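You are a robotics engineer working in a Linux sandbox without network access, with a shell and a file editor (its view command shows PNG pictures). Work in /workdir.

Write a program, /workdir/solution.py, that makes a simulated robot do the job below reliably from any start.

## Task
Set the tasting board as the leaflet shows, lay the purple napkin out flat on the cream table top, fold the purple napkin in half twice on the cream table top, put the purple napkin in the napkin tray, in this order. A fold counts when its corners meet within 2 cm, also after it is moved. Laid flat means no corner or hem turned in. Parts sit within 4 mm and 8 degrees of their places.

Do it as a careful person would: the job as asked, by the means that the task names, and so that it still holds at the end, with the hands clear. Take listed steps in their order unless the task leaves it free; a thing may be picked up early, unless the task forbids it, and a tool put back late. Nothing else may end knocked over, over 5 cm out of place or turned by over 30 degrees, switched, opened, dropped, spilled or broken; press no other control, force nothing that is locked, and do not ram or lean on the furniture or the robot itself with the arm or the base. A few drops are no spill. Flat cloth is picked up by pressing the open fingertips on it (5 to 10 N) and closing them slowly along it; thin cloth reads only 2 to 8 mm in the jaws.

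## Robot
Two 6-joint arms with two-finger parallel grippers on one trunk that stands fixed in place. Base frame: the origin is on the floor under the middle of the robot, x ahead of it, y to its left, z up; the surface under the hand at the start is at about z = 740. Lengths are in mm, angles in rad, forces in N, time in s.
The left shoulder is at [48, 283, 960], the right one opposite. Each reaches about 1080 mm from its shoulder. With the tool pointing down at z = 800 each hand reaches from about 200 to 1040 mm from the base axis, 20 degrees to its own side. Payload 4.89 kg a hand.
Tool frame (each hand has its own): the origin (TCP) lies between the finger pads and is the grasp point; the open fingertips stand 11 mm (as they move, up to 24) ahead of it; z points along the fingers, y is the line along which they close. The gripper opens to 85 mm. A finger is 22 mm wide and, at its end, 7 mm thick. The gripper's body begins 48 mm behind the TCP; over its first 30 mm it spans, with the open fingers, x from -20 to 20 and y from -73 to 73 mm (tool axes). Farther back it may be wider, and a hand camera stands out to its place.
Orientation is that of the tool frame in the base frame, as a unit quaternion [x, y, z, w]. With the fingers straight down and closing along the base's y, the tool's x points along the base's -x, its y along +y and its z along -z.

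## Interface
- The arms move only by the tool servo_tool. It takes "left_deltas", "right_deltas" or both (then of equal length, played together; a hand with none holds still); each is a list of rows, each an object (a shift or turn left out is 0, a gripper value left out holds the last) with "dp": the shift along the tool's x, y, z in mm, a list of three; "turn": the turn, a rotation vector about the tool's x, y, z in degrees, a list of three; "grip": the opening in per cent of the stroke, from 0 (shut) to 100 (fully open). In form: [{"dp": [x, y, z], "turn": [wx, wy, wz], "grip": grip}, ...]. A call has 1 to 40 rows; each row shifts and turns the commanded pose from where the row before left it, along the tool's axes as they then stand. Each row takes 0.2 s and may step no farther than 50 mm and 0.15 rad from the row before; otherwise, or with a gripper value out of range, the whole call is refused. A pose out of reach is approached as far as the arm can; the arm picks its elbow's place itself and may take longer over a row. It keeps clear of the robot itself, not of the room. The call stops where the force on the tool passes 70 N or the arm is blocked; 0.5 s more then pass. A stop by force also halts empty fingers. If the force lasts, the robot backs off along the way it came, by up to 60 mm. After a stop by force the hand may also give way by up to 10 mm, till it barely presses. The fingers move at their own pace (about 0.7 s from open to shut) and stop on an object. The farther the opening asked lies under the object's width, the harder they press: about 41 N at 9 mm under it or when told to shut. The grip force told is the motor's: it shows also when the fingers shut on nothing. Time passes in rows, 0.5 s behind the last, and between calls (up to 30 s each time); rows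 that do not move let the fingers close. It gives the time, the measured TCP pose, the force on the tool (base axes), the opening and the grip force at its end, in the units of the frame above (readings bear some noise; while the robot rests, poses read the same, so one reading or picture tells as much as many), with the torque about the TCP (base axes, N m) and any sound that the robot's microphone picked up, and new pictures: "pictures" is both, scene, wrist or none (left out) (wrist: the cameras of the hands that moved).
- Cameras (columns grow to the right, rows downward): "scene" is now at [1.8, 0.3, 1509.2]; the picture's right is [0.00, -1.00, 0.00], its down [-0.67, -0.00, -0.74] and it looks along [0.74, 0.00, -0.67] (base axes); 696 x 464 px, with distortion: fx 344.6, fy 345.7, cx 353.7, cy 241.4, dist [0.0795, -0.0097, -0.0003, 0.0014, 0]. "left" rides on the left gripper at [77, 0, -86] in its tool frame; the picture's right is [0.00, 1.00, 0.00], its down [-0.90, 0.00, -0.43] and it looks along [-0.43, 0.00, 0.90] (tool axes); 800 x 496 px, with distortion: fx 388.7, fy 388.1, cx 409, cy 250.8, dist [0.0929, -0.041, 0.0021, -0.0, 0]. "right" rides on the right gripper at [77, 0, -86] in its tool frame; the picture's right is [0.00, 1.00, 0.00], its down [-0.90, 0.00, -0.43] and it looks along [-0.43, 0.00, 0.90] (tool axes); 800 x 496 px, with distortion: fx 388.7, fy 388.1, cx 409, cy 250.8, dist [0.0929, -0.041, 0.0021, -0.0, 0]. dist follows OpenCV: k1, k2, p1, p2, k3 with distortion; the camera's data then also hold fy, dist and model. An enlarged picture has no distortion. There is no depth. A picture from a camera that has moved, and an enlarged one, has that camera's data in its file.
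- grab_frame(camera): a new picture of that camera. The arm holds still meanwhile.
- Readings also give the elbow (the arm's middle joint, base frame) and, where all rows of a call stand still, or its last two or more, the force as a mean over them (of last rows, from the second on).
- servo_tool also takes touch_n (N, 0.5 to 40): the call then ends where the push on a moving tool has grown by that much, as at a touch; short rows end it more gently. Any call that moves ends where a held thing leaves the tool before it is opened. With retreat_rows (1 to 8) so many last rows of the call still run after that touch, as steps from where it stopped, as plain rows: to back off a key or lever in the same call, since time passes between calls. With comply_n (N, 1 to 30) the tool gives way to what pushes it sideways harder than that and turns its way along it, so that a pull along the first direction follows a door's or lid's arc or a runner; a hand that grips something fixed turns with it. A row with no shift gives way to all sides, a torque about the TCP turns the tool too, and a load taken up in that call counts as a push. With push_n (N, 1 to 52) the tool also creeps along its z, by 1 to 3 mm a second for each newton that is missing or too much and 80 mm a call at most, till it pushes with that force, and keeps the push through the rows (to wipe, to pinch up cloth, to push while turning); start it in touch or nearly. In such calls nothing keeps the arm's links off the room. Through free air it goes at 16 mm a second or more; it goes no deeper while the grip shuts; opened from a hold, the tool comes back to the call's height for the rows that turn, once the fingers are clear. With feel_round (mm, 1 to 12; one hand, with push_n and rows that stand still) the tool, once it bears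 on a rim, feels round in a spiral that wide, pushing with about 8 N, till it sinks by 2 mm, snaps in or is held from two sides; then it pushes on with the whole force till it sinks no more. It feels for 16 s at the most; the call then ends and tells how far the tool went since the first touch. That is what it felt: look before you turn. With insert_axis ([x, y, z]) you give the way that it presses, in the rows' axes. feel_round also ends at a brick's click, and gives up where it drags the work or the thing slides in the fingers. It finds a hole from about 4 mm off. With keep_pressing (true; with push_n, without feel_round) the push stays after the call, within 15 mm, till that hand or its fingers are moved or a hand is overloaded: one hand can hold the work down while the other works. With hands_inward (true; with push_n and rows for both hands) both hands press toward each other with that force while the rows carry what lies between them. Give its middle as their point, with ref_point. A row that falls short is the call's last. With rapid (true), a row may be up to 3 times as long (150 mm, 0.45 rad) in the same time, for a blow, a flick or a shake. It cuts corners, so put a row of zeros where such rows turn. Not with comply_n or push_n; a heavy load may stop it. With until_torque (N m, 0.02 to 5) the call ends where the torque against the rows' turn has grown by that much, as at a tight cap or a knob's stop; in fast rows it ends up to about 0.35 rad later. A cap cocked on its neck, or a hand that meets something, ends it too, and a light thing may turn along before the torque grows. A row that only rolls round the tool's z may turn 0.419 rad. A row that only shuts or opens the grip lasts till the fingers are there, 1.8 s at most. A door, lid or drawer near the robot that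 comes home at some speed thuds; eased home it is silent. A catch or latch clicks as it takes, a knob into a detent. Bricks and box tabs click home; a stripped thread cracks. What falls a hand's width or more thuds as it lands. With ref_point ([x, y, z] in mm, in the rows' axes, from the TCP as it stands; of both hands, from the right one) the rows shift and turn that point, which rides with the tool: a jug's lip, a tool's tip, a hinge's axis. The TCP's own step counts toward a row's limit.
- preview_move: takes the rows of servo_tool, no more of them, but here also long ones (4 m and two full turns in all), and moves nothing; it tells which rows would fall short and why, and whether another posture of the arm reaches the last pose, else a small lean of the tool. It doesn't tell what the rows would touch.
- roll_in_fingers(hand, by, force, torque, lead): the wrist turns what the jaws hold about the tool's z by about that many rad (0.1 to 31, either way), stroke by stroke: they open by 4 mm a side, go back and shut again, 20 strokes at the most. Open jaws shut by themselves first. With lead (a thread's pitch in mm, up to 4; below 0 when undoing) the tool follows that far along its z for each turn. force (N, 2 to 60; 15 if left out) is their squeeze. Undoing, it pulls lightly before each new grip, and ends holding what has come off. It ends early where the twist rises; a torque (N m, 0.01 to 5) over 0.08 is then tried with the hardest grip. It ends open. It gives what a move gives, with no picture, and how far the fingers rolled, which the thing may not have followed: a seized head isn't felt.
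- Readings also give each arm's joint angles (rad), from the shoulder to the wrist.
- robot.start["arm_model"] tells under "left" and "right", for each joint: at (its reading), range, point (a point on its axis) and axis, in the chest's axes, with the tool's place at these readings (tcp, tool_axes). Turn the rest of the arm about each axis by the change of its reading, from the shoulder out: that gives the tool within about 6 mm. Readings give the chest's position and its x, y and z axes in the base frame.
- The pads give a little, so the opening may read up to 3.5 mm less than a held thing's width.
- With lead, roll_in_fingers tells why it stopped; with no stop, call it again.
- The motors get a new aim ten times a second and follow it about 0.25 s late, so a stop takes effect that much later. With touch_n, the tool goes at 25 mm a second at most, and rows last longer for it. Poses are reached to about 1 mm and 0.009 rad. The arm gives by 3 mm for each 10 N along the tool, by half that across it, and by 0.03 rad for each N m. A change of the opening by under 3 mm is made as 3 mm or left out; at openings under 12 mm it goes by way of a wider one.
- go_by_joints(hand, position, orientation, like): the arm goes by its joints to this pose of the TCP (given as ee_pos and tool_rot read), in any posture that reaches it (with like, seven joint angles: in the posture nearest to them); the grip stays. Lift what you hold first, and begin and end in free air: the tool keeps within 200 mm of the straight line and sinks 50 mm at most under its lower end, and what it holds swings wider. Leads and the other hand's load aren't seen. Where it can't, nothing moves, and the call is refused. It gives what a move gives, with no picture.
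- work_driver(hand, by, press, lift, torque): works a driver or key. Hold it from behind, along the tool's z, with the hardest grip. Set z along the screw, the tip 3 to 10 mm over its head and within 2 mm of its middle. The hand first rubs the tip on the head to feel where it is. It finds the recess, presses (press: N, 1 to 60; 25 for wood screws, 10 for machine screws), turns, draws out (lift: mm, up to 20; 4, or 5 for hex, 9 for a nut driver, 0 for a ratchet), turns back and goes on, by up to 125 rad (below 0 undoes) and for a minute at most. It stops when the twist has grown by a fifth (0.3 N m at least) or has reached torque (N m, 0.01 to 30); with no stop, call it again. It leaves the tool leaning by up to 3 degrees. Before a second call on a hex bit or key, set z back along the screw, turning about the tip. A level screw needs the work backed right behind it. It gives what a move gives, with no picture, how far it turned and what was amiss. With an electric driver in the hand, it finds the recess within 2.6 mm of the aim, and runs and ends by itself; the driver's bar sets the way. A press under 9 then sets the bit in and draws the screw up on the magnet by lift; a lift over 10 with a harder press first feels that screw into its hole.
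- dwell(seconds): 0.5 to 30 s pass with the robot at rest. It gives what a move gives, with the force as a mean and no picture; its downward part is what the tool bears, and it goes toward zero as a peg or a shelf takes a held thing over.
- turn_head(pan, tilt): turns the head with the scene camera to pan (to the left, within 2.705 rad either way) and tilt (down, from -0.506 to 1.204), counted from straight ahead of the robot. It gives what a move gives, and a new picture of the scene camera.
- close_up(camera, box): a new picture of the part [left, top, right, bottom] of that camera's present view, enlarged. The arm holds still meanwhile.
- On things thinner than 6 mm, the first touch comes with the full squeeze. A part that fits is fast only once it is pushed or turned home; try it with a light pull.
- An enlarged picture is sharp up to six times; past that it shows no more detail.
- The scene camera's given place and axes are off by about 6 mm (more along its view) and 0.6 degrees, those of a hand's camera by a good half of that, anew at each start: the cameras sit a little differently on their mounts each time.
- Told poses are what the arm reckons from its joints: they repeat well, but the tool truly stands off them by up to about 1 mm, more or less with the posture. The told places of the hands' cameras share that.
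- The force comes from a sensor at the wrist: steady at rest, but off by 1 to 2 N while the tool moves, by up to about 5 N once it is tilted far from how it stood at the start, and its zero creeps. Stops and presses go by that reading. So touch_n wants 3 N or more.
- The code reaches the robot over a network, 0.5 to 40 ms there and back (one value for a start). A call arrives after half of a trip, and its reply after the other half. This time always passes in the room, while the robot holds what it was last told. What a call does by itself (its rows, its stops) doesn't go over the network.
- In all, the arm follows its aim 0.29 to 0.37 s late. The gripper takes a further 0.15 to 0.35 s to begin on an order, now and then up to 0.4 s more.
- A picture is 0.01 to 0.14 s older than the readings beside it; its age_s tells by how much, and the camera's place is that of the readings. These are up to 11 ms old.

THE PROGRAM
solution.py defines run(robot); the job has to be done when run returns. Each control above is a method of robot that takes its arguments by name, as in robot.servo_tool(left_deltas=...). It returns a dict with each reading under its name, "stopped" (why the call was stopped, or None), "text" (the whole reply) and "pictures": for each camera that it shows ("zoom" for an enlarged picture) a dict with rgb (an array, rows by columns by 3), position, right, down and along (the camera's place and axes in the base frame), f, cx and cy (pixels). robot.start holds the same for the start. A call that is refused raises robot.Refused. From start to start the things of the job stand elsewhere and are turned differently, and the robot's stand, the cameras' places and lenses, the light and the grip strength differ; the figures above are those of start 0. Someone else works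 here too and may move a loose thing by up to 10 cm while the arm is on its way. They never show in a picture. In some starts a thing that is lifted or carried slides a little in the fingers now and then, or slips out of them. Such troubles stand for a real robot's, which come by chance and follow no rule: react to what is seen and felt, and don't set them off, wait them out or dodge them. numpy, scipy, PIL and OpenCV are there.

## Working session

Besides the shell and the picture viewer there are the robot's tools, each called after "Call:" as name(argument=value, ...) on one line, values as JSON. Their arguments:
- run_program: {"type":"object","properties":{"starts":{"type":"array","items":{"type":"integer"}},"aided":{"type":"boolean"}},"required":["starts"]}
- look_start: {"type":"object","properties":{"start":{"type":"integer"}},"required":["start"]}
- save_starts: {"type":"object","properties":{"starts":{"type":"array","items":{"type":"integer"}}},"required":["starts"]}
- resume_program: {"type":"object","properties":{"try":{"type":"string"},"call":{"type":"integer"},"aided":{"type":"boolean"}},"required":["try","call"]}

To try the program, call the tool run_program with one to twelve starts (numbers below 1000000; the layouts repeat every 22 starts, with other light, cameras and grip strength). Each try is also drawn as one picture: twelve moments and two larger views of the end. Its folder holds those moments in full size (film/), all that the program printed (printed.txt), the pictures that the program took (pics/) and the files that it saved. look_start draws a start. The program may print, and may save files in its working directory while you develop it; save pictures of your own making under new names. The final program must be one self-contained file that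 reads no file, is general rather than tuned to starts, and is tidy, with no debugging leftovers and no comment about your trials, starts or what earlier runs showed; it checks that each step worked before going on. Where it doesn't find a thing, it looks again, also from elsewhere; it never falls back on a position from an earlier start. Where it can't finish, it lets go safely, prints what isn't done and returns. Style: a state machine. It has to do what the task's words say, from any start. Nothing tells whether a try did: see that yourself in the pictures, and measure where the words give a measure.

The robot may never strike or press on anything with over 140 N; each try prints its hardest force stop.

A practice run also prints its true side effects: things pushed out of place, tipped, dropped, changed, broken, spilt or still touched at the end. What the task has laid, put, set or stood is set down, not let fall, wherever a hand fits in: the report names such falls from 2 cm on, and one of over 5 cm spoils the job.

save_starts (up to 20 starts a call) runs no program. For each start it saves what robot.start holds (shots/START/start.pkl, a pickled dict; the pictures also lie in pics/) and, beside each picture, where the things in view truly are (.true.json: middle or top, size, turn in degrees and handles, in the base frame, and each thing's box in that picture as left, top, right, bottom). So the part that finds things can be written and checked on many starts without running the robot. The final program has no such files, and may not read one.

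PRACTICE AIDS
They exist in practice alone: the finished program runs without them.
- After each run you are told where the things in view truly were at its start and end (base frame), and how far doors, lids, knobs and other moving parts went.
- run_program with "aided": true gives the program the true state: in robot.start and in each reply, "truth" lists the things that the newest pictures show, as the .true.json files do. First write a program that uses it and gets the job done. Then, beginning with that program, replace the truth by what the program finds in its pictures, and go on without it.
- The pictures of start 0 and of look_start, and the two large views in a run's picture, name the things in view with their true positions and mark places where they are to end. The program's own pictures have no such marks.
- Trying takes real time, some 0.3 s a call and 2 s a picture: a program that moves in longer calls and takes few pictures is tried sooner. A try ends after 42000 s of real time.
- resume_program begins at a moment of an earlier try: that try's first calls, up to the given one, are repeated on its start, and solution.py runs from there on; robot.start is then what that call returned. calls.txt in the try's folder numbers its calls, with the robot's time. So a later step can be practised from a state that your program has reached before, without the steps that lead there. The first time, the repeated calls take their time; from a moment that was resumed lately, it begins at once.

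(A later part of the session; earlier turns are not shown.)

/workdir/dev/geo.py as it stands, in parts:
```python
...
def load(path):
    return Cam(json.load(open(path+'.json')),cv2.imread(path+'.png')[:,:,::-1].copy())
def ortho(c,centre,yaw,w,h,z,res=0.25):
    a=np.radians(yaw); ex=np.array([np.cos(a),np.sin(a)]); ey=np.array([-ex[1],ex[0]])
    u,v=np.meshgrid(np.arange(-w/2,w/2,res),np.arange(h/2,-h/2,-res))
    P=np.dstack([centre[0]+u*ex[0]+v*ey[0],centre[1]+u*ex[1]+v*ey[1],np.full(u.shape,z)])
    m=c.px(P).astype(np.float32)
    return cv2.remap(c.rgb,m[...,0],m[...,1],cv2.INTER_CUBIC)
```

Call:
run_program(starts=[17,39,61,83,105,127,149,171,193,215], aided=true)

```text
start 17: the program ran to its end; ended at 49 s after 18 calls; force stops 0; side effects: none; picture: runs/008_start17/film.png
truly, at the start (base frame, mm): tasting board middle [1011.0, -95.0, 751.0], turned 77.0 degrees; tasting cup middle [771.0, -143.0, 759.0], turned 41.0 degrees; name sign middle [864.0, -375.0, 778.0], turned -96.0 degrees; tasting cup middle [661.0, -147.0, 759.0], turned -89.0 degrees; name sign middle [858.0, -434.0, 778.0], turned -96.0 degrees; tasting cup middle [695.0, -418.0, 759.0], turned -67.0 degrees; name sign middle [876.0, -255.0, 778.0], turned -96.0 degrees; tasting cup middle [656.0, -278.0, 759.0], turned 145.0 degrees; name sign middle [870.0, -315.0, 778.0], turned -96.0 degrees; purple napkin middle [732.0, 56.0, 756.0], its own corners [[836.0, 76.0, 741.0], [828.0, -16.0, 741.0], [683.0, -28.0, 742.0], [718.0, 160.0, 741.0]], 35% lying open; cream table top top [860.0, 0.0, 740.0], turned -90.0 degrees; napkin tray top [768.0, 345.0, 745.0], turned -82.0 degrees; sign holder middle [867.0, -345.0, 748.0], turned -96.0 degrees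; napkin tray middle [768.0, 345.0, 750.0], turned -82.0 degrees
truly, at the end (base frame, mm): tasting board middle [1011.0, -95.0, 751.0], turned 77.0 degrees; tasting cup middle [771.0, -143.0, 759.0], turned 41.0 degrees; tasting cup middle [661.0, -147.0, 759.0], turned -89.0 degrees; name sign middle [876.0, -255.0, 778.0], turned -96.0 degrees; tasting cup middle [656.0, -278.0, 759.0], turned 145.0 degrees; name sign middle [870.0, -315.0, 778.0], turned -96.0 degrees; purple napkin middle [724.0, 58.0, 752.0], its own corners [[838.0, 69.0, 741.0], [820.0, -23.0, 741.0], [638.0, -41.0, 743.0], [712.0, 181.0, 741.0]], 43% lying open; cream table top top [860.0, 0.0, 740.0], turned -90.0 degrees; napkin tray top [768.0, 345.0, 745.0], turned -82.0 degrees; napkin tray middle [768.0, 345.0, 750.0], turned -82.0 degrees; sign holder middle [867.0, -345.0, 748.0], turned -96.0 degrees
{'lay': 'A', 'lstep': 20, 'slack': 8, 'a': 32, 'mode': 'inner', 'push': 10, 'tl': 0, 'H': 0.85, 'lean': 35}

start 39: the program ran to its end; ended at 46 s after 18 calls; force stops 0; side effects: none; picture: runs/008_start39/film.png
truly, at the start (base frame, mm): tasting board middle [1011.0, -95.0, 751.0], turned 77.0 degrees; tasting cup middle [771.0, -144.0, 759.0], turned 41.0 degrees; name sign middle [864.0, -375.0, 778.0], turned -96.0 degrees; tasting cup middle [661.0, -147.0, 759.0], turned -89.0 degrees; name sign middle [857.0, -435.0, 778.0], turned -96.0 degrees; tasting cup middle [694.0, -418.0, 759.0], turned -67.0 degrees; name sign middle [876.0, -256.0, 778.0], turned -96.0 degrees; tasting cup middle [656.0, -278.0, 759.0], turned 145.0 degrees; name sign middle [870.0, -315.0, 778.0], turned -96.0 degrees; purple napkin middle [732.0, 55.0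, 756.0], its own corners [[836.0, 75.0, 741.0], [828.0, -16.0, 741.0], [683.0, -28.0, 742.0], [718.0, 160.0, 741.0]], 35% lying open; cream table top top [860.0, 0.0, 740.0], turned -90.0 degrees; napkin tray top [768.0, 344.0, 745.0], turned -82.0 degrees; sign holder middle [867.0, -345.0, 748.0], turned -96.0 degrees
truly, at the end (base frame, mm): tasting board middle [1011.0, -95.0, 751.0], turned 77.0 degrees; tasting cup middle [771.0, -144.0, 759.0], turned 41.0 degrees; tasting cup middle [661.0, -147.0, 759.0], turned -89.0 degrees; name sign middle [876.0, -256.0, 778.0], turned -96.0 degrees; tasting cup middle [656.0, -278.0, 759.0], turned 145.0 degrees; name sign middle [870.0, -315.0, 778.0], turned -96.0 degrees; purple napkin middle [731.0, 55.0, 753.0], its own corners [[837.0, 74.0, 741.0], [845.0, -13.0, 741.0], [658.0, -35.0, 750.0], [726.0, 175.0, 741.0]], 40% lying open; cream table top top [860.0, 0.0, 740.0], turned -90.0 degrees; napkin tray top [768.0, 344.0, 745.0], turned -82.0 degrees; napkin tray middle [768.0, 344.0, 750.0], turned -82.0 degrees; sign holder middle [867.0, -345.0, 748.0], turned -96.0 degrees
{'lay': 'B', 'lstep': 20, 'slack': 8, 'a': 20, 'mode': 'outer', 'push': 10, 'tl': 3, 'H': 0.85, 'lean': 35}

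start 61: the program ran to its end; ended at 52 s after 18 calls; force stops 0; side effects: none; picture: runs/008_start61/film.png
truly, at the start (base frame, mm): tasting board middle [1011.0, -95.0, 751.0], turned 77.0 degrees; tasting cup middle [771.0, -144.0, 759.0], turned 41.0 degrees; name sign middle [864.0, -375.0, 778.0], turned -96.0 degrees; tasting cup middle [661.0, -147.0, 759.0], turned -89.0 degrees; name sign middle [857.0, -435.0, 778.0], turned -96.0 degrees; tasting cup middle [694.0, -418.0, 759.0], turned -67.0 degrees; name sign middle [876.0, -256.0, 778.0], turned -96.0 degrees; tasting cup middle [656.0, -278.0, 759.0], turned 145.0 degrees; name sign middle [870.0, -315.0, 778.0], turned -96.0 degrees; purple napkin middle [732.0, 55.0, 756.0], its own corners [[836.0, 75.0, 741.0], [828.0, -16.0, 741.0], [683.0, -28.0, 742.0], [718.0, 160.0, 741.0]], 35% lying open; cream table top top [860.0, 0.0, 740.0], turned -90.0 degrees; napkin tray top [768.0, 344.0, 745.0], turned -82.0 degrees; sign holder middle [867.0, -345.0, 748.0], turned -96.0 degrees
truly, at the end (base frame, mm): tasting board middle [1011.0, -95.0, 751.0], turned 77.0 degrees; tasting cup middle [771.0, -144.0, 759.0], turned 41.0 degrees; tasting cup middle [661.0, -147.0, 759.0], turned -89.0 degrees; name sign middle [876.0, -256.0, 778.0], turned -96.0 degrees; tasting cup middle [656.0, -278.0, 759.0], turned 145.0 degrees; name sign middle [870.0, -315.0, 778.0], turned -96.0 degrees; purple napkin middle [727.0, 58.0, 752.0], its own corners [[838.0, 69.0, 741.0], [836.0, -19.0, 741.0], [651.0, -34.0, 742.0], [712.0, 178.0, 741.0]], 43% lying open; napkin tray top [768.0, 344.0, 745.0], turned -82.0 degrees; napkin tray middle [768.0, 344.0, 750.0],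 turned -82.0 degrees; sign holder middle [867.0, -345.0, 748.0], turned -96.0 degrees
{'lay': 'B', 'lstep': 20, 'slack': 2, 'a': 32, 'mode': 'sym', 'push': 5, 'tl': 3, 'H': 0.85, 'lean': 35}

start 83: the program ran to its end; ended at 83 s after 26 calls; force stops 0; side effects: none; picture: runs/008_start83/film.png
truly, at the start (base frame, mm): tasting board middle [1011.0, -95.0, 751.0], turned 77.0 degrees; tasting cup middle [771.0, -144.0, 759.0], turned 41.0 degrees; name sign middle [864.0, -375.0, 778.0], turned -96.0 degrees; tasting cup middle [661.0, -147.0, 759.0], turned -89.0 degrees; name sign middle [857.0, -435.0, 778.0], turned -96.0 degrees; tasting cup middle [694.0, -418.0, 759.0], turned -67.0 degrees; name sign middle [876.0, -256.0, 778.0], turned -96.0 degrees; tasting cup middle [656.0, -278.0, 759.0], turned 145.0 degrees; name sign middle [870.0, -315.0, 778.0], turned -96.0 degrees; purple napkin middle [732.0, 55.0, 756.0], its own corners [[836.0, 75.0, 741.0], [828.0, -16.0, 741.0], [683.0, -28.0, 742.0], [718.0, 160.0, 741.0]], 35% lying open; cream table top top [860.0, 0.0, 740.0], turned -90.0 degrees; napkin tray top [768.0, 344.0, 745.0], turned -82.0 degrees; sign holder middle [867.0, -345.0, 748.0], turned -96.0 degrees; napkin tray middle [768.0, 344.0, 750.0], turned -82.0 degrees
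truly, at the end (base frame, mm): tasting board middle [1011.0, -95.0, 751.0], turned 77.0 degrees; tasting cup middle [771.0, -144.0, 759.0], turned 41.0 degrees; name sign middle [864.0, -375.0, 778.0], turned -96.0 degrees; tasting cup middle [661.0, -147.0, 759.0], turned -89.0 degrees; name sign middle [857.0, -435.0, 778.0], turned -96.0 degrees; tasting cup middle [694.0, -418.0, 759.0], turned -67.0 degrees; name sign middle [876.0, -256.0, 778.0], turned -96.0 degrees; tasting cup middle [656.0, -278.0, 759.0], turned 145.0 degrees; name sign middle [870.0, -315.0, 778.0], turned -96.0 degrees; purple napkin middle [711.0, 62.0, 742.0], its own corners [[861.0, 205.0, 741.0], [845.0, -82.0, 741.0], [621.0, -73.0, 742.0], [572.0, 208.0, 741.0]], 92% lying open; cream table top top [860.0, 0.0, 740.0], turned -90.0 degrees; napkin tray top [768.0, 344.0, 745.0], turned -82.0 degrees; napkin tray middle [768.0, 344.0, 750.0], turned -82.0 degrees; sign holder middle [867.0, -345.0, 748.0], turned -96.0 degrees
{'lay': 'B', 'lstep': 20, 'slack': 2, 'a': 20, 'mode': 'outer', 'push': 5, 'tl': 0, 'H': 1, 'lean': 35}
flat 0.95 [290, 265, 289, 278]
flat 0.92 [287, 224, 285, 289]

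start 105: the program ran to its end; ended at 65 s after 22 calls; force stops 0; side effects: none; picture: runs/008_start105/film.png
truly, at the start (base frame, mm): tasting board middle [1011.0, -95.0, 751.0], turned 77.0 degrees; tasting cup middle [771.0, -143.0, 759.0], turned 41.0 degrees; name sign middle [864.0, -375.0, 778.0], turned -96.0 degrees; tasting cup middle [661.0, -147.0, 759.0], turned -89.0 degrees; name sign middle [858.0, -434.0, 778.0], turned -96.0 degrees; tasting cup middle [695.0, -418.0, 759.0], turned -67.0 degrees; name sign middle [876.0, -255.0, 778.0], turned -96.0 degrees; tasting cup middle [656.0, -278.0, 759.0], turned 145.0 degrees; name sign middle [870.0, -315.0, 778.0], turned -96.0 degrees; purple napkin middle [732.0, 56.0, 756.0], its own corners [[836.0, 76.0, 741.0], [828.0, -16.0, 741.0], [683.0, -28.0, 742.0], [718.0, 160.0, 741.0]], 35% lying open; cream table top top [860.0, 0.0, 740.0], turned -90.0 degrees; napkin tray top [768.0, 345.0, 745.0], turned -82.0 degrees; napkin tray middle [768.0, 345.0, 750.0], turned -82.0 degrees
truly, at the end (base frame, mm): tasting board middle [1011.0, -95.0, 751.0], turned 77.0 degrees; tasting cup middle [771.0, -143.0, 759.0], turned 41.0 degrees; name sign middle [858.0, -434.0, 778.0], turned -96.0 degrees; purple napkin middle [734.0, 160.0, 749.0], its own corners [[824.0, 224.0, 741.0], [800.0, 80.0, 741.0], [796.0, 228.0, 741.0], [575.0, 196.0, 745.0]], 34% lying open; cream table top top [860.0, 0.0, 740.0], turned -90.0 degrees; napkin tray top [753.0, 330.0, 745.0], turned -85.0 degrees; napkin tray middle [753.0, 330.0, 750.0], turned -85.0 degrees
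{'lay': 'A', 'lstep': 45, 'slack': 2, 'a': 32, 'mode': 'outer', 'push': 10, 'tl': 3, 'H': 1, 'lean': 35}
flat 0.35 [151, 154, 227, 253]

start 127: the program ran to its end; ended at 62 s after 22 calls; force stops 0; side effects: none; picture: runs/008_start127/film.png
truly, at the start (base frame, mm): tasting board middle [1011.0, -95.0, 751.0], turned 77.0 degrees; tasting cup middle [771.0, -144.0, 759.0], turned 41.0 degrees; name sign middle [864.0, -375.0, 778.0], turned -96.0 degrees; tasting cup middle [661.0, -147.0, 759.0], turned -89.0 degrees; name sign middle [857.0, -435.0, 778.0], turned -96.0 degrees; tasting cup middle [694.0, -418.0, 759.0], turned -67.0 degrees; name sign middle [876.0, -256.0, 778.0], turned -96.0 degrees; tasting cup middle [656.0, -278.0, 759.0], turned 145.0 degrees; name sign middle [870.0, -315.0, 778.0], turned -96.0 degrees; purple napkin middle [732.0, 55.0, 756.0], its own corners [[836.0, 75.0, 741.0], [828.0, -16.0, 741.0], [683.0, -28.0, 742.0], [718.0, 160.0, 741.0]], 35% lying open; cream table top top [860.0, 0.0, 740.0], turned -90.0 degrees; napkin tray top [768.0, 344.0, 745.0], turned -82.0 degrees; napkin tray middle [768.0, 344.0, 750.0], turned -82.0 degrees
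truly, at the end (base frame, mm): tasting board middle [1011.0, -95.0, 751.0], turned 77.0 degrees; tasting cup middle [771.0, -144.0, 759.0], turned 41.0 degrees; name sign middle [864.0, -375.0, 778.0], turned -96.0 degrees; tasting cup middle [661.0, -147.0, 759.0], turned -89.0 degrees; name sign middle [857.0, -435.0, 778.0], turned -96.0 degrees; tasting cup middle [694.0, -418.0, 759.0], turned -67.0 degrees; name sign middle [876.0, -256.0, 778.0], turned -96.0 degrees; tasting cup middle [656.0, -278.0, 759.0], turned 145.0 degrees; name sign middle [870.0, -315.0, 778.0], turned -96.0 degrees; purple napkin middle [717.0, 80.0, 742.0], its own corners [[853.0, 238.0, 741.0], [864.0, -53.0, 741.0], [589.0, -75.0, 742.0], [577.0, 215.0, 741.0]], 96% lying open; cream table top top [860.0, 0.0, 740.0], turned -90.0 degrees; napkin tray top [768.0, 344.0, 745.0], turned -82.0 degrees; napkin tray middle [768.0, 344.0, 750.0], turned -82.0 degrees; sign holder middle [867.0, -345.0, 748.0], turned -96.0 degrees
{'lay': 'B', 'lstep': 45, 'slack': 8, 'a': 20, 'mode': 'inner', 'push': 5, 'tl': 3, 'H': 1, 'lean': 35}
flat 0.96 [291, 276, 290, 277]

start 149: the program ran to its end; ended at 68 s after 22 calls; force stops 0; side effects: none; picture: runs/008_start149/film.png
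truly, at the start (base frame, mm): tasting board middle [1011.0, -95.0, 751.0], turned 77.0 degrees; tasting cup middle [771.0, -143.0, 759.0], turned 41.0 degrees; name sign middle [864.0, -375.0, 778.0], turned -96.0 degrees; tasting cup middle [661.0, -147.0, 759.0], turned -89.0 degrees; name sign middle [858.0, -434.0, 778.0], turned -96.0 degrees; tasting cup middle [695.0, -418.0, 759.0], turned -67.0 degrees; name sign middle [876.0, -255.0, 778.0], turned -96.0 degrees; tasting cup middle [656.0, -278.0, 759.0], turned 145.0 degrees; name sign middle [870.0, -315.0, 778.0], turned -96.0 degrees; purple napkin middle [732.0, 56.0, 756.0], its own corners [[836.0, 76.0, 741.0], [828.0, -16.0, 741.0], [683.0, -28.0, 742.0], [718.0, 160.0, 741.0]], 35% lying open; cream table top top [860.0, 0.0, 740.0], turned -90.0 degrees; napkin tray top [768.0, 345.0, 745.0], turned -82.0 degrees; sign holder middle [867.0, -345.0, 748.0], turned -96.0 degrees; napkin tray middle [768.0, 345.0, 750.0], turned -82.0 degrees
truly, at the end (base frame, mm): tasting board middle [1011.0, -95.0, 751.0], turned 77.0 degrees; tasting cup middle [771.0, -143.0, 759.0], turned 41.0 degrees; name sign middle [858.0, -434.0, 778.0], turned -96.0 degrees; purple napkin middle [753.0, 173.0, 749.0], its own corners [[846.0, 249.0, 741.0], [802.0, 85.0, 741.0], [828.0, 197.0, 744.0], [594.0, 208.0, 750.0]], 34% lying open; cream table top top [860.0, 0.0, 740.0], turned -90.0 degrees; napkin tray top [768.0, 345.0, 745.0], turned -82.0 degrees; napkin tray middle [768.0, 345.0, 750.0], turned -82.0 degrees
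{'lay': 'A', 'lstep': 20, 'slack': 2, 'a': 32, 'mode': 'inner', 'push': 5, 'tl': 3, 'H': 0.85, 'lean': 35}
flat 0.34 [171, 96, 238, 272]

start 171: the program ran to its end; ended at 49 s after 18 calls; force stops 0; side effects: none; picture: runs/008_start171/film.png
truly, at the start (base frame, mm): tasting board middle [1011.0, -95.0, 751.0], turned 77.0 degrees; tasting cup middle [771.0, -143.0, 759.0], turned 41.0 degrees; name sign middle [864.0, -375.0, 778.0], turned -96.0 degrees; tasting cup middle [661.0, -147.0, 759.0], turned -89.0 degrees; name sign middle [858.0, -434.0, 778.0], turned -96.0 degrees; tasting cup middle [695.0, -418.0, 759.0], turned -67.0 degrees; name sign middle [876.0, -255.0, 778.0], turned -96.0 degrees; tasting cup middle [656.0, -278.0, 759.0], turned 145.0 degrees; name sign middle [870.0, -315.0, 778.0], turned -96.0 degrees; purple napkin middle [732.0, 56.0, 756.0], its own corners [[836.0, 76.0, 741.0], [828.0, -16.0, 741.0], [683.0, -28.0, 742.0], [718.0, 160.0, 741.0]], 35% lying open; cream table top top [860.0, 0.0, 740.0], turned -90.0 degrees; napkin tray top [768.0, 345.0, 745.0], turned -82.0 degrees; napkin tray middle [768.0, 345.0, 750.0], turned -82.0 degrees; sign holder middle [867.0, -345.0, 748.0], turned -96.0 degrees
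truly, at the end (base frame, mm): tasting board middle [1011.0, -95.0, 751.0], turned 77.0 degrees; tasting cup middle [771.0, -143.0, 759.0], turned 41.0 degrees; name sign middle [864.0, -375.0, 778.0], turned -96.0 degrees; tasting cup middle [661.0, -147.0, 759.0], turned -89.0 degrees; name sign middle [876.0, -255.0, 778.0], turned -96.0 degrees; tasting cup middle [656.0, -278.0, 759.0], turned 145.0 degrees; name sign middle [870.0, -315.0, 778.0], turned -96.0 degrees; purple napkin middle [723.0, 57.0, 753.0], its own corners [[837.0, 73.0, 741.0], [823.0, -23.0, 741.0], [653.0, -40.0, 744.0], [706.0, 179.0, 741.0]], 43% lying open; napkin tray top [768.0, 345.0, 745.0], turned -82.0 degrees; napkin tray middle [768.0, 345.0, 750.0], turned -82.0 degrees; sign holder middle [867.0, -345.0, 748.0], turned -96.0 degrees
{'lay': 'A', 'lstep': 45, 'slack': 8, 'a': 32, 'mode': 'inner', 'push': 5, 'tl': 0, 'H': 0.85, 'lean': 35}

start 193: the program ran to its end; ended at 67 s after 22 calls; force stops 0; side effects: none; picture: runs/008_start193/film.png
truly, at the start (base frame, mm): tasting board middle [1011.0, -95.0, 751.0], turned 77.0 degrees; tasting cup middle [771.0, -143.0, 759.0], turned 41.0 degrees; name sign middle [864.0, -375.0, 778.0], turned -96.0 degrees; tasting cup middle [661.0, -147.0, 759.0], turned -89.0 degrees; name sign middle [858.0, -434.0, 778.0], turned -96.0 degrees; tasting cup middle [695.0, -418.0, 759.0], turned -67.0 degrees; name sign middle [876.0, -255.0, 778.0], turned -96.0 degrees; tasting cup middle [656.0, -278.0, 759.0], turned 145.0 degrees; name sign middle [870.0, -315.0, 778.0], turned -96.0 degrees; purple napkin middle [732.0, 56.0, 756.0], its own corners [[836.0, 76.0, 741.0], [828.0, -16.0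, 741.0], [683.0, -28.0, 742.0], [718.0, 160.0, 741.0]], 35% lying open; cream table top top [860.0, 0.0, 740.0], turned -90.0 degrees; napkin tray top [768.0, 345.0, 745.0], turned -82.0 degrees; napkin tray middle [768.0, 345.0, 750.0], turned -82.0 degrees; sign holder middle [867.0, -345.0, 748.0], turned -96.0 degrees
truly, at the end (base frame, mm): tasting board middle [1011.0, -95.0, 751.0], turned 77.0 degrees; tasting cup middle [771.0, -143.0, 759.0], turned 41.0 degrees; name sign middle [864.0, -375.0, 778.0], turned -96.0 degrees; tasting cup middle [661.0, -147.0, 759.0], turned -89.0 degrees; name sign middle [858.0, -434.0, 778.0], turned -96.0 degrees; tasting cup middle [695.0, -418.0, 759.0], turned -67.0 degrees; name sign middle [876.0, -255.0, 778.0], turned -96.0 degrees; tasting cup middle [656.0, -278.0, 759.0], turned 145.0 degrees; name sign middle [870.0, -315.0, 778.0], turned -96.0 degrees; purple napkin middle [700.0, 85.0, 742.0], its own corners [[830.0, 247.0, 741.0], [851.0, -38.0, 741.0], [578.0, -74.0, 741.0], [561.0, 204.0, 730.0]], 91% lying open; cream table top top [860.0, 0.0, 740.0], turned -90.0 degrees; napkin tray top [768.0, 345.0, 745.0], turned -82.0 degrees; napkin tray middle [768.0, 345.0, 750.0], turned -82.0 degrees; sign holder middle [867.0, -345.0, 748.0], turned -96.0 degrees
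{'lay': 'A', 'lstep': 20, 'slack': 8, 'a': 20, 'mode': 'outer', 'push': 5, 'tl': 0, 'H': 0.85, 'lean': 35}
flat 0.91 [286, 275, 279, 272]

start 215: the program ran to its end; ended at 68 s after 22 calls; force stops 0; side effects: none; picture: runs/008_start215/film.png
truly, at the start (base frame, mm): tasting board middle [1011.0, -95.0, 751.0], turned 77.0 degrees; tasting cup middle [771.0, -143.0, 759.0], turned 41.0 degrees; name sign middle [864.0, -375.0, 778.0], turned -96.0 degrees; tasting cup middle [661.0, -147.0, 759.0], turned -89.0 degrees; name sign middle [858.0, -434.0, 778.0], turned -96.0 degrees; tasting cup middle [695.0, -418.0, 759.0], turned -67.0 degrees; name sign middle [876.0, -255.0, 778.0], turned -96.0 degrees; tasting cup middle [656.0, -278.0, 759.0], turned 145.0 degrees; name sign middle [870.0, -315.0, 778.0], turned -96.0 degrees; purple napkin middle [732.0, 56.0, 756.0], its own corners [[836.0, 76.0, 741.0], [828.0, -16.0, 741.0], [683.0, -28.0, 742.0], [718.0, 160.0, 741.0]], 35% lying open; cream table top top [860.0, 0.0, 740.0], turned -90.0 degrees; napkin tray top [768.0, 345.0, 745.0], turned -82.0 degrees; napkin tray middle [768.0, 345.0, 750.0], turned -82.0 degrees; sign holder middle [867.0, -345.0, 748.0], turned -96.0 degrees
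truly, at the end (base frame, mm): tasting board middle [1011.0, -95.0, 751.0], turned 77.0 degrees; tasting cup middle [771.0, -143.0, 759.0], turned 41.0 degrees; name sign middle [864.0, -375.0, 778.0], turned -96.0 degrees; tasting cup middle [661.0, -147.0, 759.0], turned -89.0 degrees; name sign middle [858.0, -434.0, 778.0], turned -96.0 degrees; tasting cup middle [695.0, -418.0, 759.0], turned -67.0 degrees; name sign middle [876.0, -255.0, 778.0], turned -96.0 degrees; tasting cup middle [656.0, -278.0, 759.0], turned 145.0 degrees; name sign middle [870.0, -315.0, 778.0], turned -96.0 degrees; purple napkin middle [714.0, 69.0, 742.0], its own corners [[863.0, 214.0, 741.0], [847.0, -74.0, 741.0], [594.0, -77.0, 741.0], [592.0, 215.0, 741.0]], 90% lying open; cream table top top [860.0, 0.0, 740.0], turned -90.0 degrees; napkin tray top [768.0, 345.0, 745.0], turned -82.0 degrees; napkin tray middle [768.0, 345.0, 750.0], turned -82.0 degrees; sign holder middle [867.0, -345.0, 748.0], turned -96.0 degrees
{'lay': 'A', 'lstep': 45, 'slack': 2, 'a': 20, 'mode': 'sym', 'push': 5, 'tl': 0, 'H': 0.85, 'lean': 35}
flat 0.9 [288, 253, 292, 271]
```

```bash
cd /workdir; for s in 17 149 83; do echo == $s; cut -c1-170 runs/008_start$s/log.txt | grep -v "w40\.\|VAR" | head -24; done; cat runs/008_start17/calls.txt | head -5
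```

```text
== 17
begin 02:30:58
   NAP  ([[836.0, 76.0, 741.0], [828.0, -16.0, 741.0], [683.0, -28.0, 742.0], [718.0, 160.0, 741.0]], 0.35, 802.0)
t 4.9 w 12 l [725.3, 143.5, 773.9] F[-0.2, 0.1, 0.5] w36.0 g0 r [696.0, -15.6, 773.1] F[0.3, 0.1, -0.1] w36.0 g0  
t 13.0 w 101 l [725.2, 143.2, 765.4] F[-0.6, 0.4, 6.6] w1.5 g8 r [696.5, -15.6, 764.9] F[0.1, -0.6, 5.7] w0.0 g0  
t 14.5 w 119 l [724.9, 143.4, 791.3] F[-0.1, 0.4, -0.6] w1.5 g7 r [696.0, -15.8, 791.6] F[0.1, 0.3, -0.3] w0.0 g0  
   NAP pinched ([[836.0, 76.0, 741.0], [832.0, -16.0, 741.0], [680.0, -27.0, 742.0], [712.0, 152.0, 764.0]], 0.36, 798.0)
t 15.3 w 128 l [725.3, 144.3, 772.1] F[0.2, -0.2, 0.4] w1.5 g7 r [696.2, -15.7, 771.4] F[-0.1, -0.8, 0.2] w0.0 g0  
   NAP  ([[836.0, 76.0, 741.0], [833.0, -16.0, 741.0], [680.0, -27.0, 742.0], [718.0, 164.0, 741.0]], 0.37, 799.0)
t 20.1 w 163 l [724.6, 148.2, 774.1] F[0.2, 0.0, 0.2] w35.6 g0 r [693.0, -15.4, 774.0] F[0.3, 0.7, -0.3] w36.0 g0  
t 28.2 w 262 l [725.3, 147.6, 765.4] F[-1.2, 0.8, 5.9] w1.5 g8 r [693.6, -15.0, 765.4] F[0.3, 0.8, 7.2] w0.0 g1  
t 29.7 w 277 l [724.6, 147.8, 791.9] F[-0.3, 0.0, -0.3] w1.5 g8 r [692.8, -15.6, 791.7] F[-0.6, 0.0, 0.0] w0.0 g0  
   NAP pinched ([[838.0, 70.0, 741.0], [828.0, -18.0, 741.0], [660.0, -35.0, 743.0], [712.0, 156.0, 765.0]], 0.38, 788.0)
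t 30.6 w 284 l [724.4, 147.6, 772.1] F[0.0, 0.2, 0.5] w1.5 g8 r [692.9, -15.2, 772.0] F[-0.5, 0.1, 0.6] w0.0 g0  
   NAP  ([[838.0, 70.0, 741.0], [830.0, -20.0, 741.0], [660.0, -35.0, 742.0], [717.0, 172.0, 741.0]], 0.4, 789.0)
t 35.4 w 315 l [722.7, 155.4, 774.1] F[0.2, 0.4, 0.0] w35.6 g0 r [673.2, -24.1, 773.7] F[-0.4, 0.0, 0.2] w36.0 g0  
t 43.2 w 397 l [723.0, 155.3, 765.5] F[0.3, 0.8, 6.3] w2.4 g6 r [673.6, -23.8, 765.8] F[0.6, 0.4, 6.8] w0.0 g19  
t 44.7 w 411 l [722.4, 155.4, 791.8] F[-0.4, 0.1, -0.2] w2.0 g6 r [673.3, -23.9, 792.2] F[-0.4, -0.2, -0.4] w0.0 g18  
   NAP pinched ([[838.0, 69.0, 741.0], [820.0, -22.0, 741.0], [637.0, -42.0, 743.0], [718.0, 154.0, 767.0]], 0.41, 786.0)
t 45.6 w 419 l [722.4, 155.4, 772.4] F[0.3, 0.4, 0.4] w2.0 g6 r [673.2, -23.8, 772.2] F[-0.1, 0.0, -0.2] w0.0 g19  
== 149
begin 02:31:51
   NAP  ([[836.0, 76.0, 741.0], [828.0, -16.0, 741.0], [683.0, -28.0, 742.0], [718.0, 160.0, 741.0]], 0.35, 802.0)
t 4.9 w 14 l [725.4, 143.9, 772.6] F[-0.4, -0.3, 0.7] w36.0 g0 r [696.4, -15.2, 772.9] F[0.5, -0.3, 0.7] w35.7 g0  
t 12.9 w 101 l [726.1, 143.1, 765.0] F[-2.1, 0.8, 8.0] w1.5 g22 r [696.4, -15.2, 765.2] F[-0.8, -0.4, 6.6] w0.3 g0  
t 14.5 w 117 l [725.4, 143.4, 791.1] F[-0.4, 0.1, -0.1] w1.5 g22 r [696.0, -15.3, 791.6] F[0.0, 0.2, -0.5] w0.9 g0  
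   NAP pinched ([[836.0, 76.0, 741.0], [832.0, -16.0, 741.0], [680.0, -26.0, 742.0], [725.0, 143.0, 766.0]], 0.35, 798.0)
t 17.2 w 143 l [799.3, 195.9, 1089.0] F[-0.5, 0.1, 0.0] w1.5 g22 r [798.9, -55.8, 1089.9] F[-0.9, 0.6, 0.0] w0.9 g0  
t 19.2 w 162 l [799.5, 214.8, 1089.7] F[0.1, -0.3, 0.2] w1.5 g22 r [799.4, -75.5, 1089.4] F[0.5, 0.2, 0.4] w0.9 g0  
   NAP stretched ([[806.0, 306.0, 813.0], [808.0, 70.0, 741.0], [793.0, 268.0, 807.0], [799.0, 214.0, 1065.0]], 0.2, 1071.0)
t 21.3 w 179 l [931.7, 215.3, 1083.5] F[-1.0, 0.2, 0.4] w1.5 g22 r [929.5, -78.3, 1082.1] F[0.0, 0.8, 1.0] w0.9 g0  
t 26.9 w 232 l [607.0, 213.4, 770.0] F[0.0, 0.2, 0.7] w1.5 g22 r [608.0, -73.6, 769.5] F[0.8, -0.1, 0.0] w0.9 g0  
   NAP laid ([[863.0, 247.0, 741.0], [808.0, 87.0, 741.0], [831.0, 179.0, 741.0], [606.0, 213.0, 745.0]], 0.34, 779.0)
t 29.2 w 248 l [606.7, 213.4, 769.7] F[-0.1, 0.2, 0.6] w39.6 g0 r [608.0, -73.6, 769.4] F[0.7, -0.2, 0.1] w39.6 g0  
t 30.4 w 254 l [606.5, 213.1, 839.5] F[0.0, -0.1, 0.0] w39.6 g0 r [608.0, -73.5, 839.6] F[-0.4, 0.3, 0.0] w39.6 g0  
t 34.5 w 266 l [688.6, 70.3, 1001.2] F[-0.6, 0.2, -0.1] w85.2 g0 r [559.6, -381.3, 1001.0] F[0.1, 0.3, -0.4] w85.2 g0  
   NAP flat ([[863.0, 249.0, 741.0], [807.0, 87.0, 741.0], [832.0, 180.0, 741.0], [595.0, 204.0, 742.0]], 0.34, 776.0)
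   NAP  ([[863.0, 249.0, 741.0], [807.0, 87.0, 741.0], [832.0, 180.0, 741.0], [595.0, 204.0, 742.0]], 0.34, 776.0)
t 38.3 w 279 l [611.6, 202.0, 774.7] F[-0.6, -0.4, 1.0] w36.3 g0 r [808.7, 175.5, 773.8] F[0.0, -0.1, 1.7] w36.3 g0  
t 46.8 w 372 l [612.3, 201.7, 765.2] F[1.1, 0.7, 6.4] w2.4 g8 r [810.7, 176.7, 766.8] F[-0.9, -0.5, 7.2] w0.0 g24  
t 48.2 w 388 l [611.1, 201.7, 792.6] F[-0.6, -0.1, -0.1] w2.1 g7 r [811.0, 177.0, 793.2] F[1.1, -0.6, 1.3] w0.0 g24  
   NAP pinched ([[852.0, 250.0, 741.0], [808.0, 85.0, 741.0], [827.0, 186.0, 741.0], [611.0, 202.0, 779.0]], 0.33, 791.0)
t 49.1 w 396 l [611.0, 201.7, 772.2] F[0.0, 0.4, 0.3] w2.1 g8 r [811.1, 177.3, 772.7] F[0.4, -0.2, 0.7] w0.0 g23  
t 51.3 w 414 l [611.0, 201.7, 772.2] F[0.2, 0.1, 0.2] w39.9 g0 r [811.2, 177.2, 773.5] F[0.8, -0.1, 0.8] w39.9 g0  
t 52.6 w 423 l [611.1, 201.8, 841.9] F[-0.7, -0.1, -0.2] w39.9 g0 r [810.7, 177.1, 843.3] F[0.3, -0.2, 0.6] w39.9 g0  
== 83
begin 02:31:50
   NAP  ([[836.0, 75.0, 741.0], [828.0, -16.0, 741.0], [683.0, -28.0, 742.0], [718.0, 160.0, 741.0]], 0.35, 802.0)
t 4.9 w 14 l [725.6, 143.6, 772.9] F[-0.3, 0.6, 0.5] w36.3 g0 r [696.5, -15.4, 772.9] F[-1.0, 0.3, 0.9] w36.3 g0  
t 12.9 w 99 l [725.4, 143.5, 765.5] F[-1.1, 0.5, 7.6] w1.6 g9 r [696.6, -15.1, 764.8] F[-1.8, -1.1, 6.9] w0.0 g16  
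t 14.4 w 115 l [725.0, 143.5, 791.5] F[-0.4, 0.1, -0.4] w1.6 g9 r [696.0, -15.9, 790.2] F[-0.7, 0.2, -1.2] w0.0 g16  
   NAP pinched ([[836.0, 75.0, 741.0], [833.0, -16.0, 741.0], [682.0, -26.0, 742.0], [724.0, 144.0, 767.0]], 0.35, 798.0)
t 15.2 w 123 l [725.1, 143.5, 771.3] F[0.6, -0.2, 0.2] w1.6 g10 r [696.2, -15.7, 770.0] F[-0.5, -0.2, -0.2] w0.0 g16  
   NAP  ([[836.0, 75.0, 741.0], [833.0, -16.0, 741.0], [681.0, -27.0, 742.0], [724.0, 165.0, 741.0]], 0.36, 799.0)
t 20.0 w 161 l [730.4, 148.2, 773.7] F[-0.7, 0.5, -0.2] w35.6 g0 r [694.5, -15.7, 773.1] F[-0.7, -0.2, -0.8] w36.0 g0  
t 28.0 w 238 l [730.4, 148.1, 765.4] F[0.4, 0.4, 5.9] w1.6 g27 r [694.6, -15.2, 765.7] F[-0.1, -0.1, 7.0] w2.5 g7  
t 29.5 w 250 l [730.0, 147.9, 791.9] F[0.0, 0.0, -0.5] w1.6 g27 r [693.7, -16.1, 791.3] F[-0.3, 0.1, -0.9] w1.6 g6  
   NAP pinched ([[837.0, 74.0, 741.0], [841.0, -13.0, 741.0], [691.0, -13.0, 766.0], [726.0, 147.0, 774.0]], 0.36, 790.0)
t 32.1 w 272 l [798.9, 195.5, 1089.5] F[-0.5, 0.2, -0.1] w1.6 g27 r [798.3, -55.5, 1088.7] F[-0.8, 0.6, -0.3] w1.6 g5  
t 34.2 w 292 l [799.1, 215.3, 1089.7] F[0.5, -0.5, -0.1] w1.6 g27 r [799.6, -76.1, 1088.5] F[-0.2, 0.3, -0.6] w1.6 g6  
   NAP stretched ([[812.0, 226.0, 813.0], [795.0, -41.0, 796.0], [797.0, -73.0, 1063.0], [796.0, 213.0, 1072.0]], 0.11, 1086.0)
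t 36.0 w 311 l [932.2, 215.5, 1083.6] F[-0.5, 0.2, -1.2] w1.6 g27 r [929.7, -77.7, 1081.5] F[-0.9, 0.6, -0.6] w1.6 g6  
t 41.7 w 365 l [607.2, 214.0, 769.3] F[-0.4, 0.2, 0.4] w1.6 g27 r [607.6, -74.3, 768.4] F[0.6, -0.1, -0.6] w1.6 g6  
   NAP laid ([[843.0, 247.0, 741.0], [864.0, -43.0, 741.0], [605.0, -72.0, 743.0], [604.0, 212.0, 752.0]], 0.92, 766.0)
t 49.2 w 400 l [689.6, 70.4, 1000.8] F[0.1, 0.2, -1.1] w85.2 g0 r [560.5, -380.7, 1000.2] F[0.1, -0.1, -1.2] w85.2 g0  
   NAP flat ([[843.0, 246.0, 741.0], [864.0, -43.0, 741.0], [601.0, -73.0, 741.0], [567.0, 214.0, 727.0]], 0.95, 755.0)
   NAP  ([[843.0, 246.0, 741.0], [864.0, -43.0, 741.0], [601.0, -73.0, 741.0], [567.0, 214.0, 727.0]], 0.95, 755.0)
t 53.9 w 412 l [579.7, 203.3, 774.0] F[0.3, 0.0, -0.1] w35.6 g0 r [611.7, -58.8, 773.2] F[-0.5, -0.6, 0.8] w36.3 g0  
t 62.1 w 486 l [581.1, 202.1, 765.5] F[1.1, -3.4, 7.3] w1.9 g11 r [611.8, -57.5, 765.2] F[-0.1, 3.7, 6.6] w2.5 g6  
t 63.6 w 500 l [580.5, 202.9, 791.9] F[0.4, -2.9, -0.3] w1.9 g10 r [611.6, -58.6, 790.3] F[-0.3, 2.7, -0.7] w2.5 g5  
1 4.9 s servo_tool
2 13.0 s servo_tool
3 14.5 s servo_tool
4 15.3 s servo_tool
5 17.6 s servo_tool
```

```bash
cd /workdir; ls runs/008_start17/pics runs/008_start83/pics | grep png | tr '\n' ' '; python3 - <<'E'
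import cv2,numpy as np,glob
ims=[]
for f in sorted(glob.glob('runs/008_start17/pics/0*_right.png'))[1:4]+sorted(glob.glob('runs/008_start83/pics/0*_right.png'))[1:3]+sorted(glob.glob('runs/008_start17/pics/0*_left.png'))[1:2]:
    im=cv2.imread(f); h,w=im.shape[:2]; ims.append(cv2.resize(im[h//2-70:h//2+230,w//2-200:w//2+200],(520,390)))
cv2.imwrite('pics/a.png',np.vstack([np.hstack(ims[:3]),np.hstack(ims[3:6])]))
E
```

```text
000_left.png 000_right.png 000_scene.png 002_left.png 002_right.png 010_left.png 010_right.png 018_left.png 018_right.png 000_left.png 000_right.png 000_scene.png 002_left.png 002_right.png 010_left.png 010_right.png 014_scene.png 016_scene.png 019_left.png 019_right.png 022_left.png 022_right.png 026_scene.png 028_scene.png 031_left.png 031_right.png 
```

View /workdir/pics/a.png

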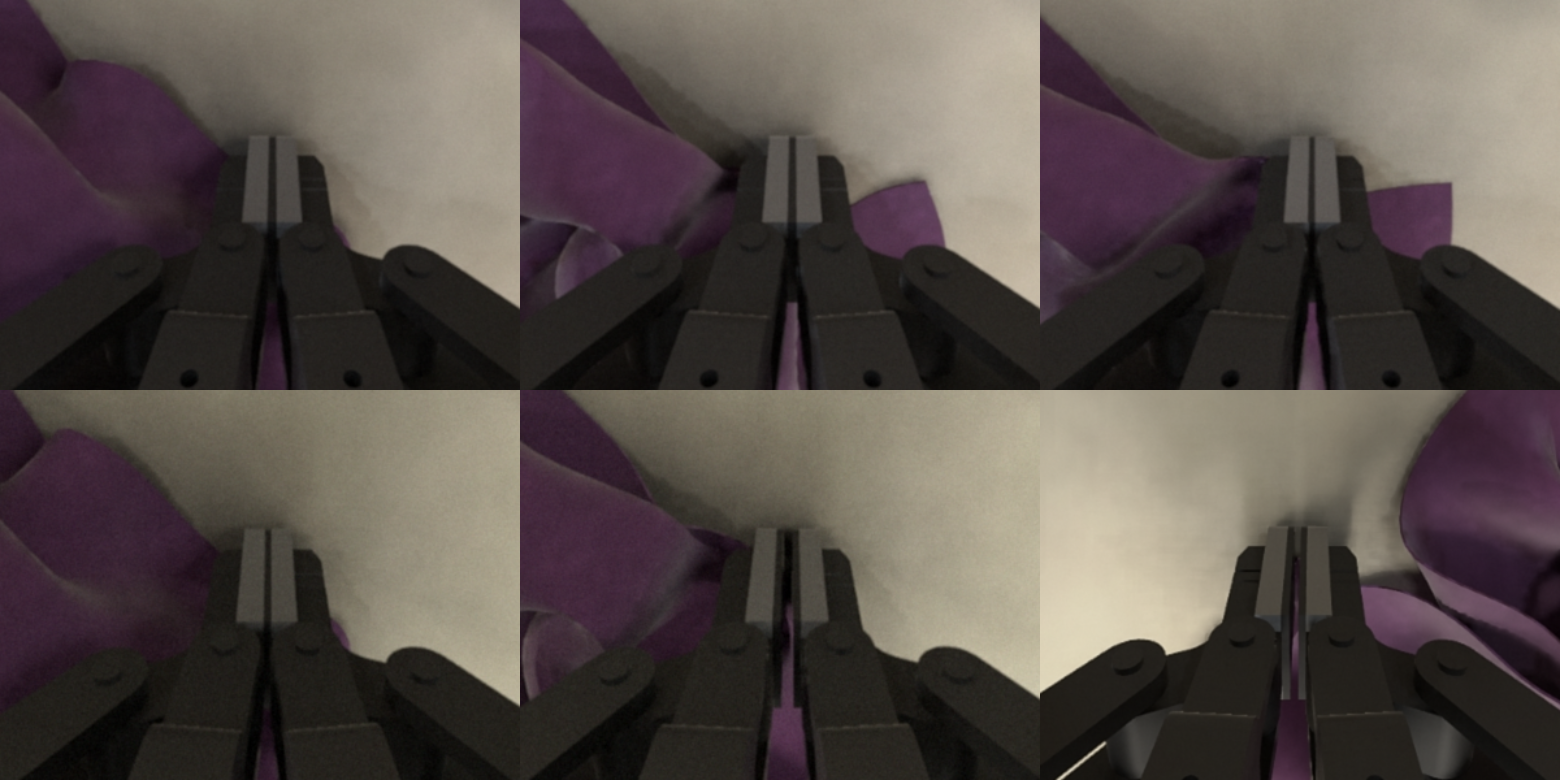

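```bash
cd /workdir; python3 - <<'E'
import sys; sys.path.insert(0,'dev')
from geo import *; import glob
ims=[]
for s,k in((127,-1),(83,2),(193,-1),(215,-1)):
    fs=sorted(glob.glob(f'runs/008_start{s}/pics/0*_left.png'))
    fs=[f for f in fs[1:] if load(f[:-4]).p[2]>1000]
    ims.append(ortho(load(fs[0][:-4]),(730,70),-90,380,380,741,1.0)[:,:,::-1])
row2=[]
for s in(127,83,193,215):
    f=sorted(glob.glob(f'runs/008_start{s}/pics/0*_scene.png'))[1]; im=cv2.imread(f); h,w=im.shape[:2]; row2.append(cv2.resize(im[h//2-130:h//2+90,w//2-140:w//2+80],(380,380)))
cv2.imwrite('pics/a.png',np.vstack([np.hstack(ims),np.hstack(row2)]))
E
grep -h "NAP st\|NAP laid" runs/008_start{127,193,215}/log.txt
```

```text
   NAP stretched ([[859.0, 217.0, 820.0], [796.0, -44.0, 798.0], [797.0, -73.0, 1063.0], [788.0, 216.0, 1057.0]], 0.11, 1077.0)
   NAP laid ([[851.0, 239.0, 741.0], [864.0, -53.0, 741.0], [605.0, -66.0, 743.0], [593.0, 209.0, 741.0]], 0.92, 759.0)
   NAP stretched ([[824.0, 230.0, 828.0], [794.0, -37.0, 804.0], [799.0, -75.0, 1062.0], [775.0, 205.0, 1061.0]], 0.11, 1078.0)
   NAP laid ([[830.0, 247.0, 741.0], [851.0, -38.0, 741.0], [606.0, -67.0, 743.0], [583.0, 200.0, 743.0]], 0.87, 766.0)
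   NAP stretched ([[817.0, 210.0, 798.0], [794.0, -61.0, 804.0], [799.0, -74.0, 1065.0], [798.0, 214.0, 1066.0]], 0.08, 1078.0)
   NAP laid ([[864.0, 214.0, 741.0], [847.0, -74.0, 741.0], [607.0, -73.0, 745.0], [607.0, 213.0, 745.0]], 0.88, 757.0)
```

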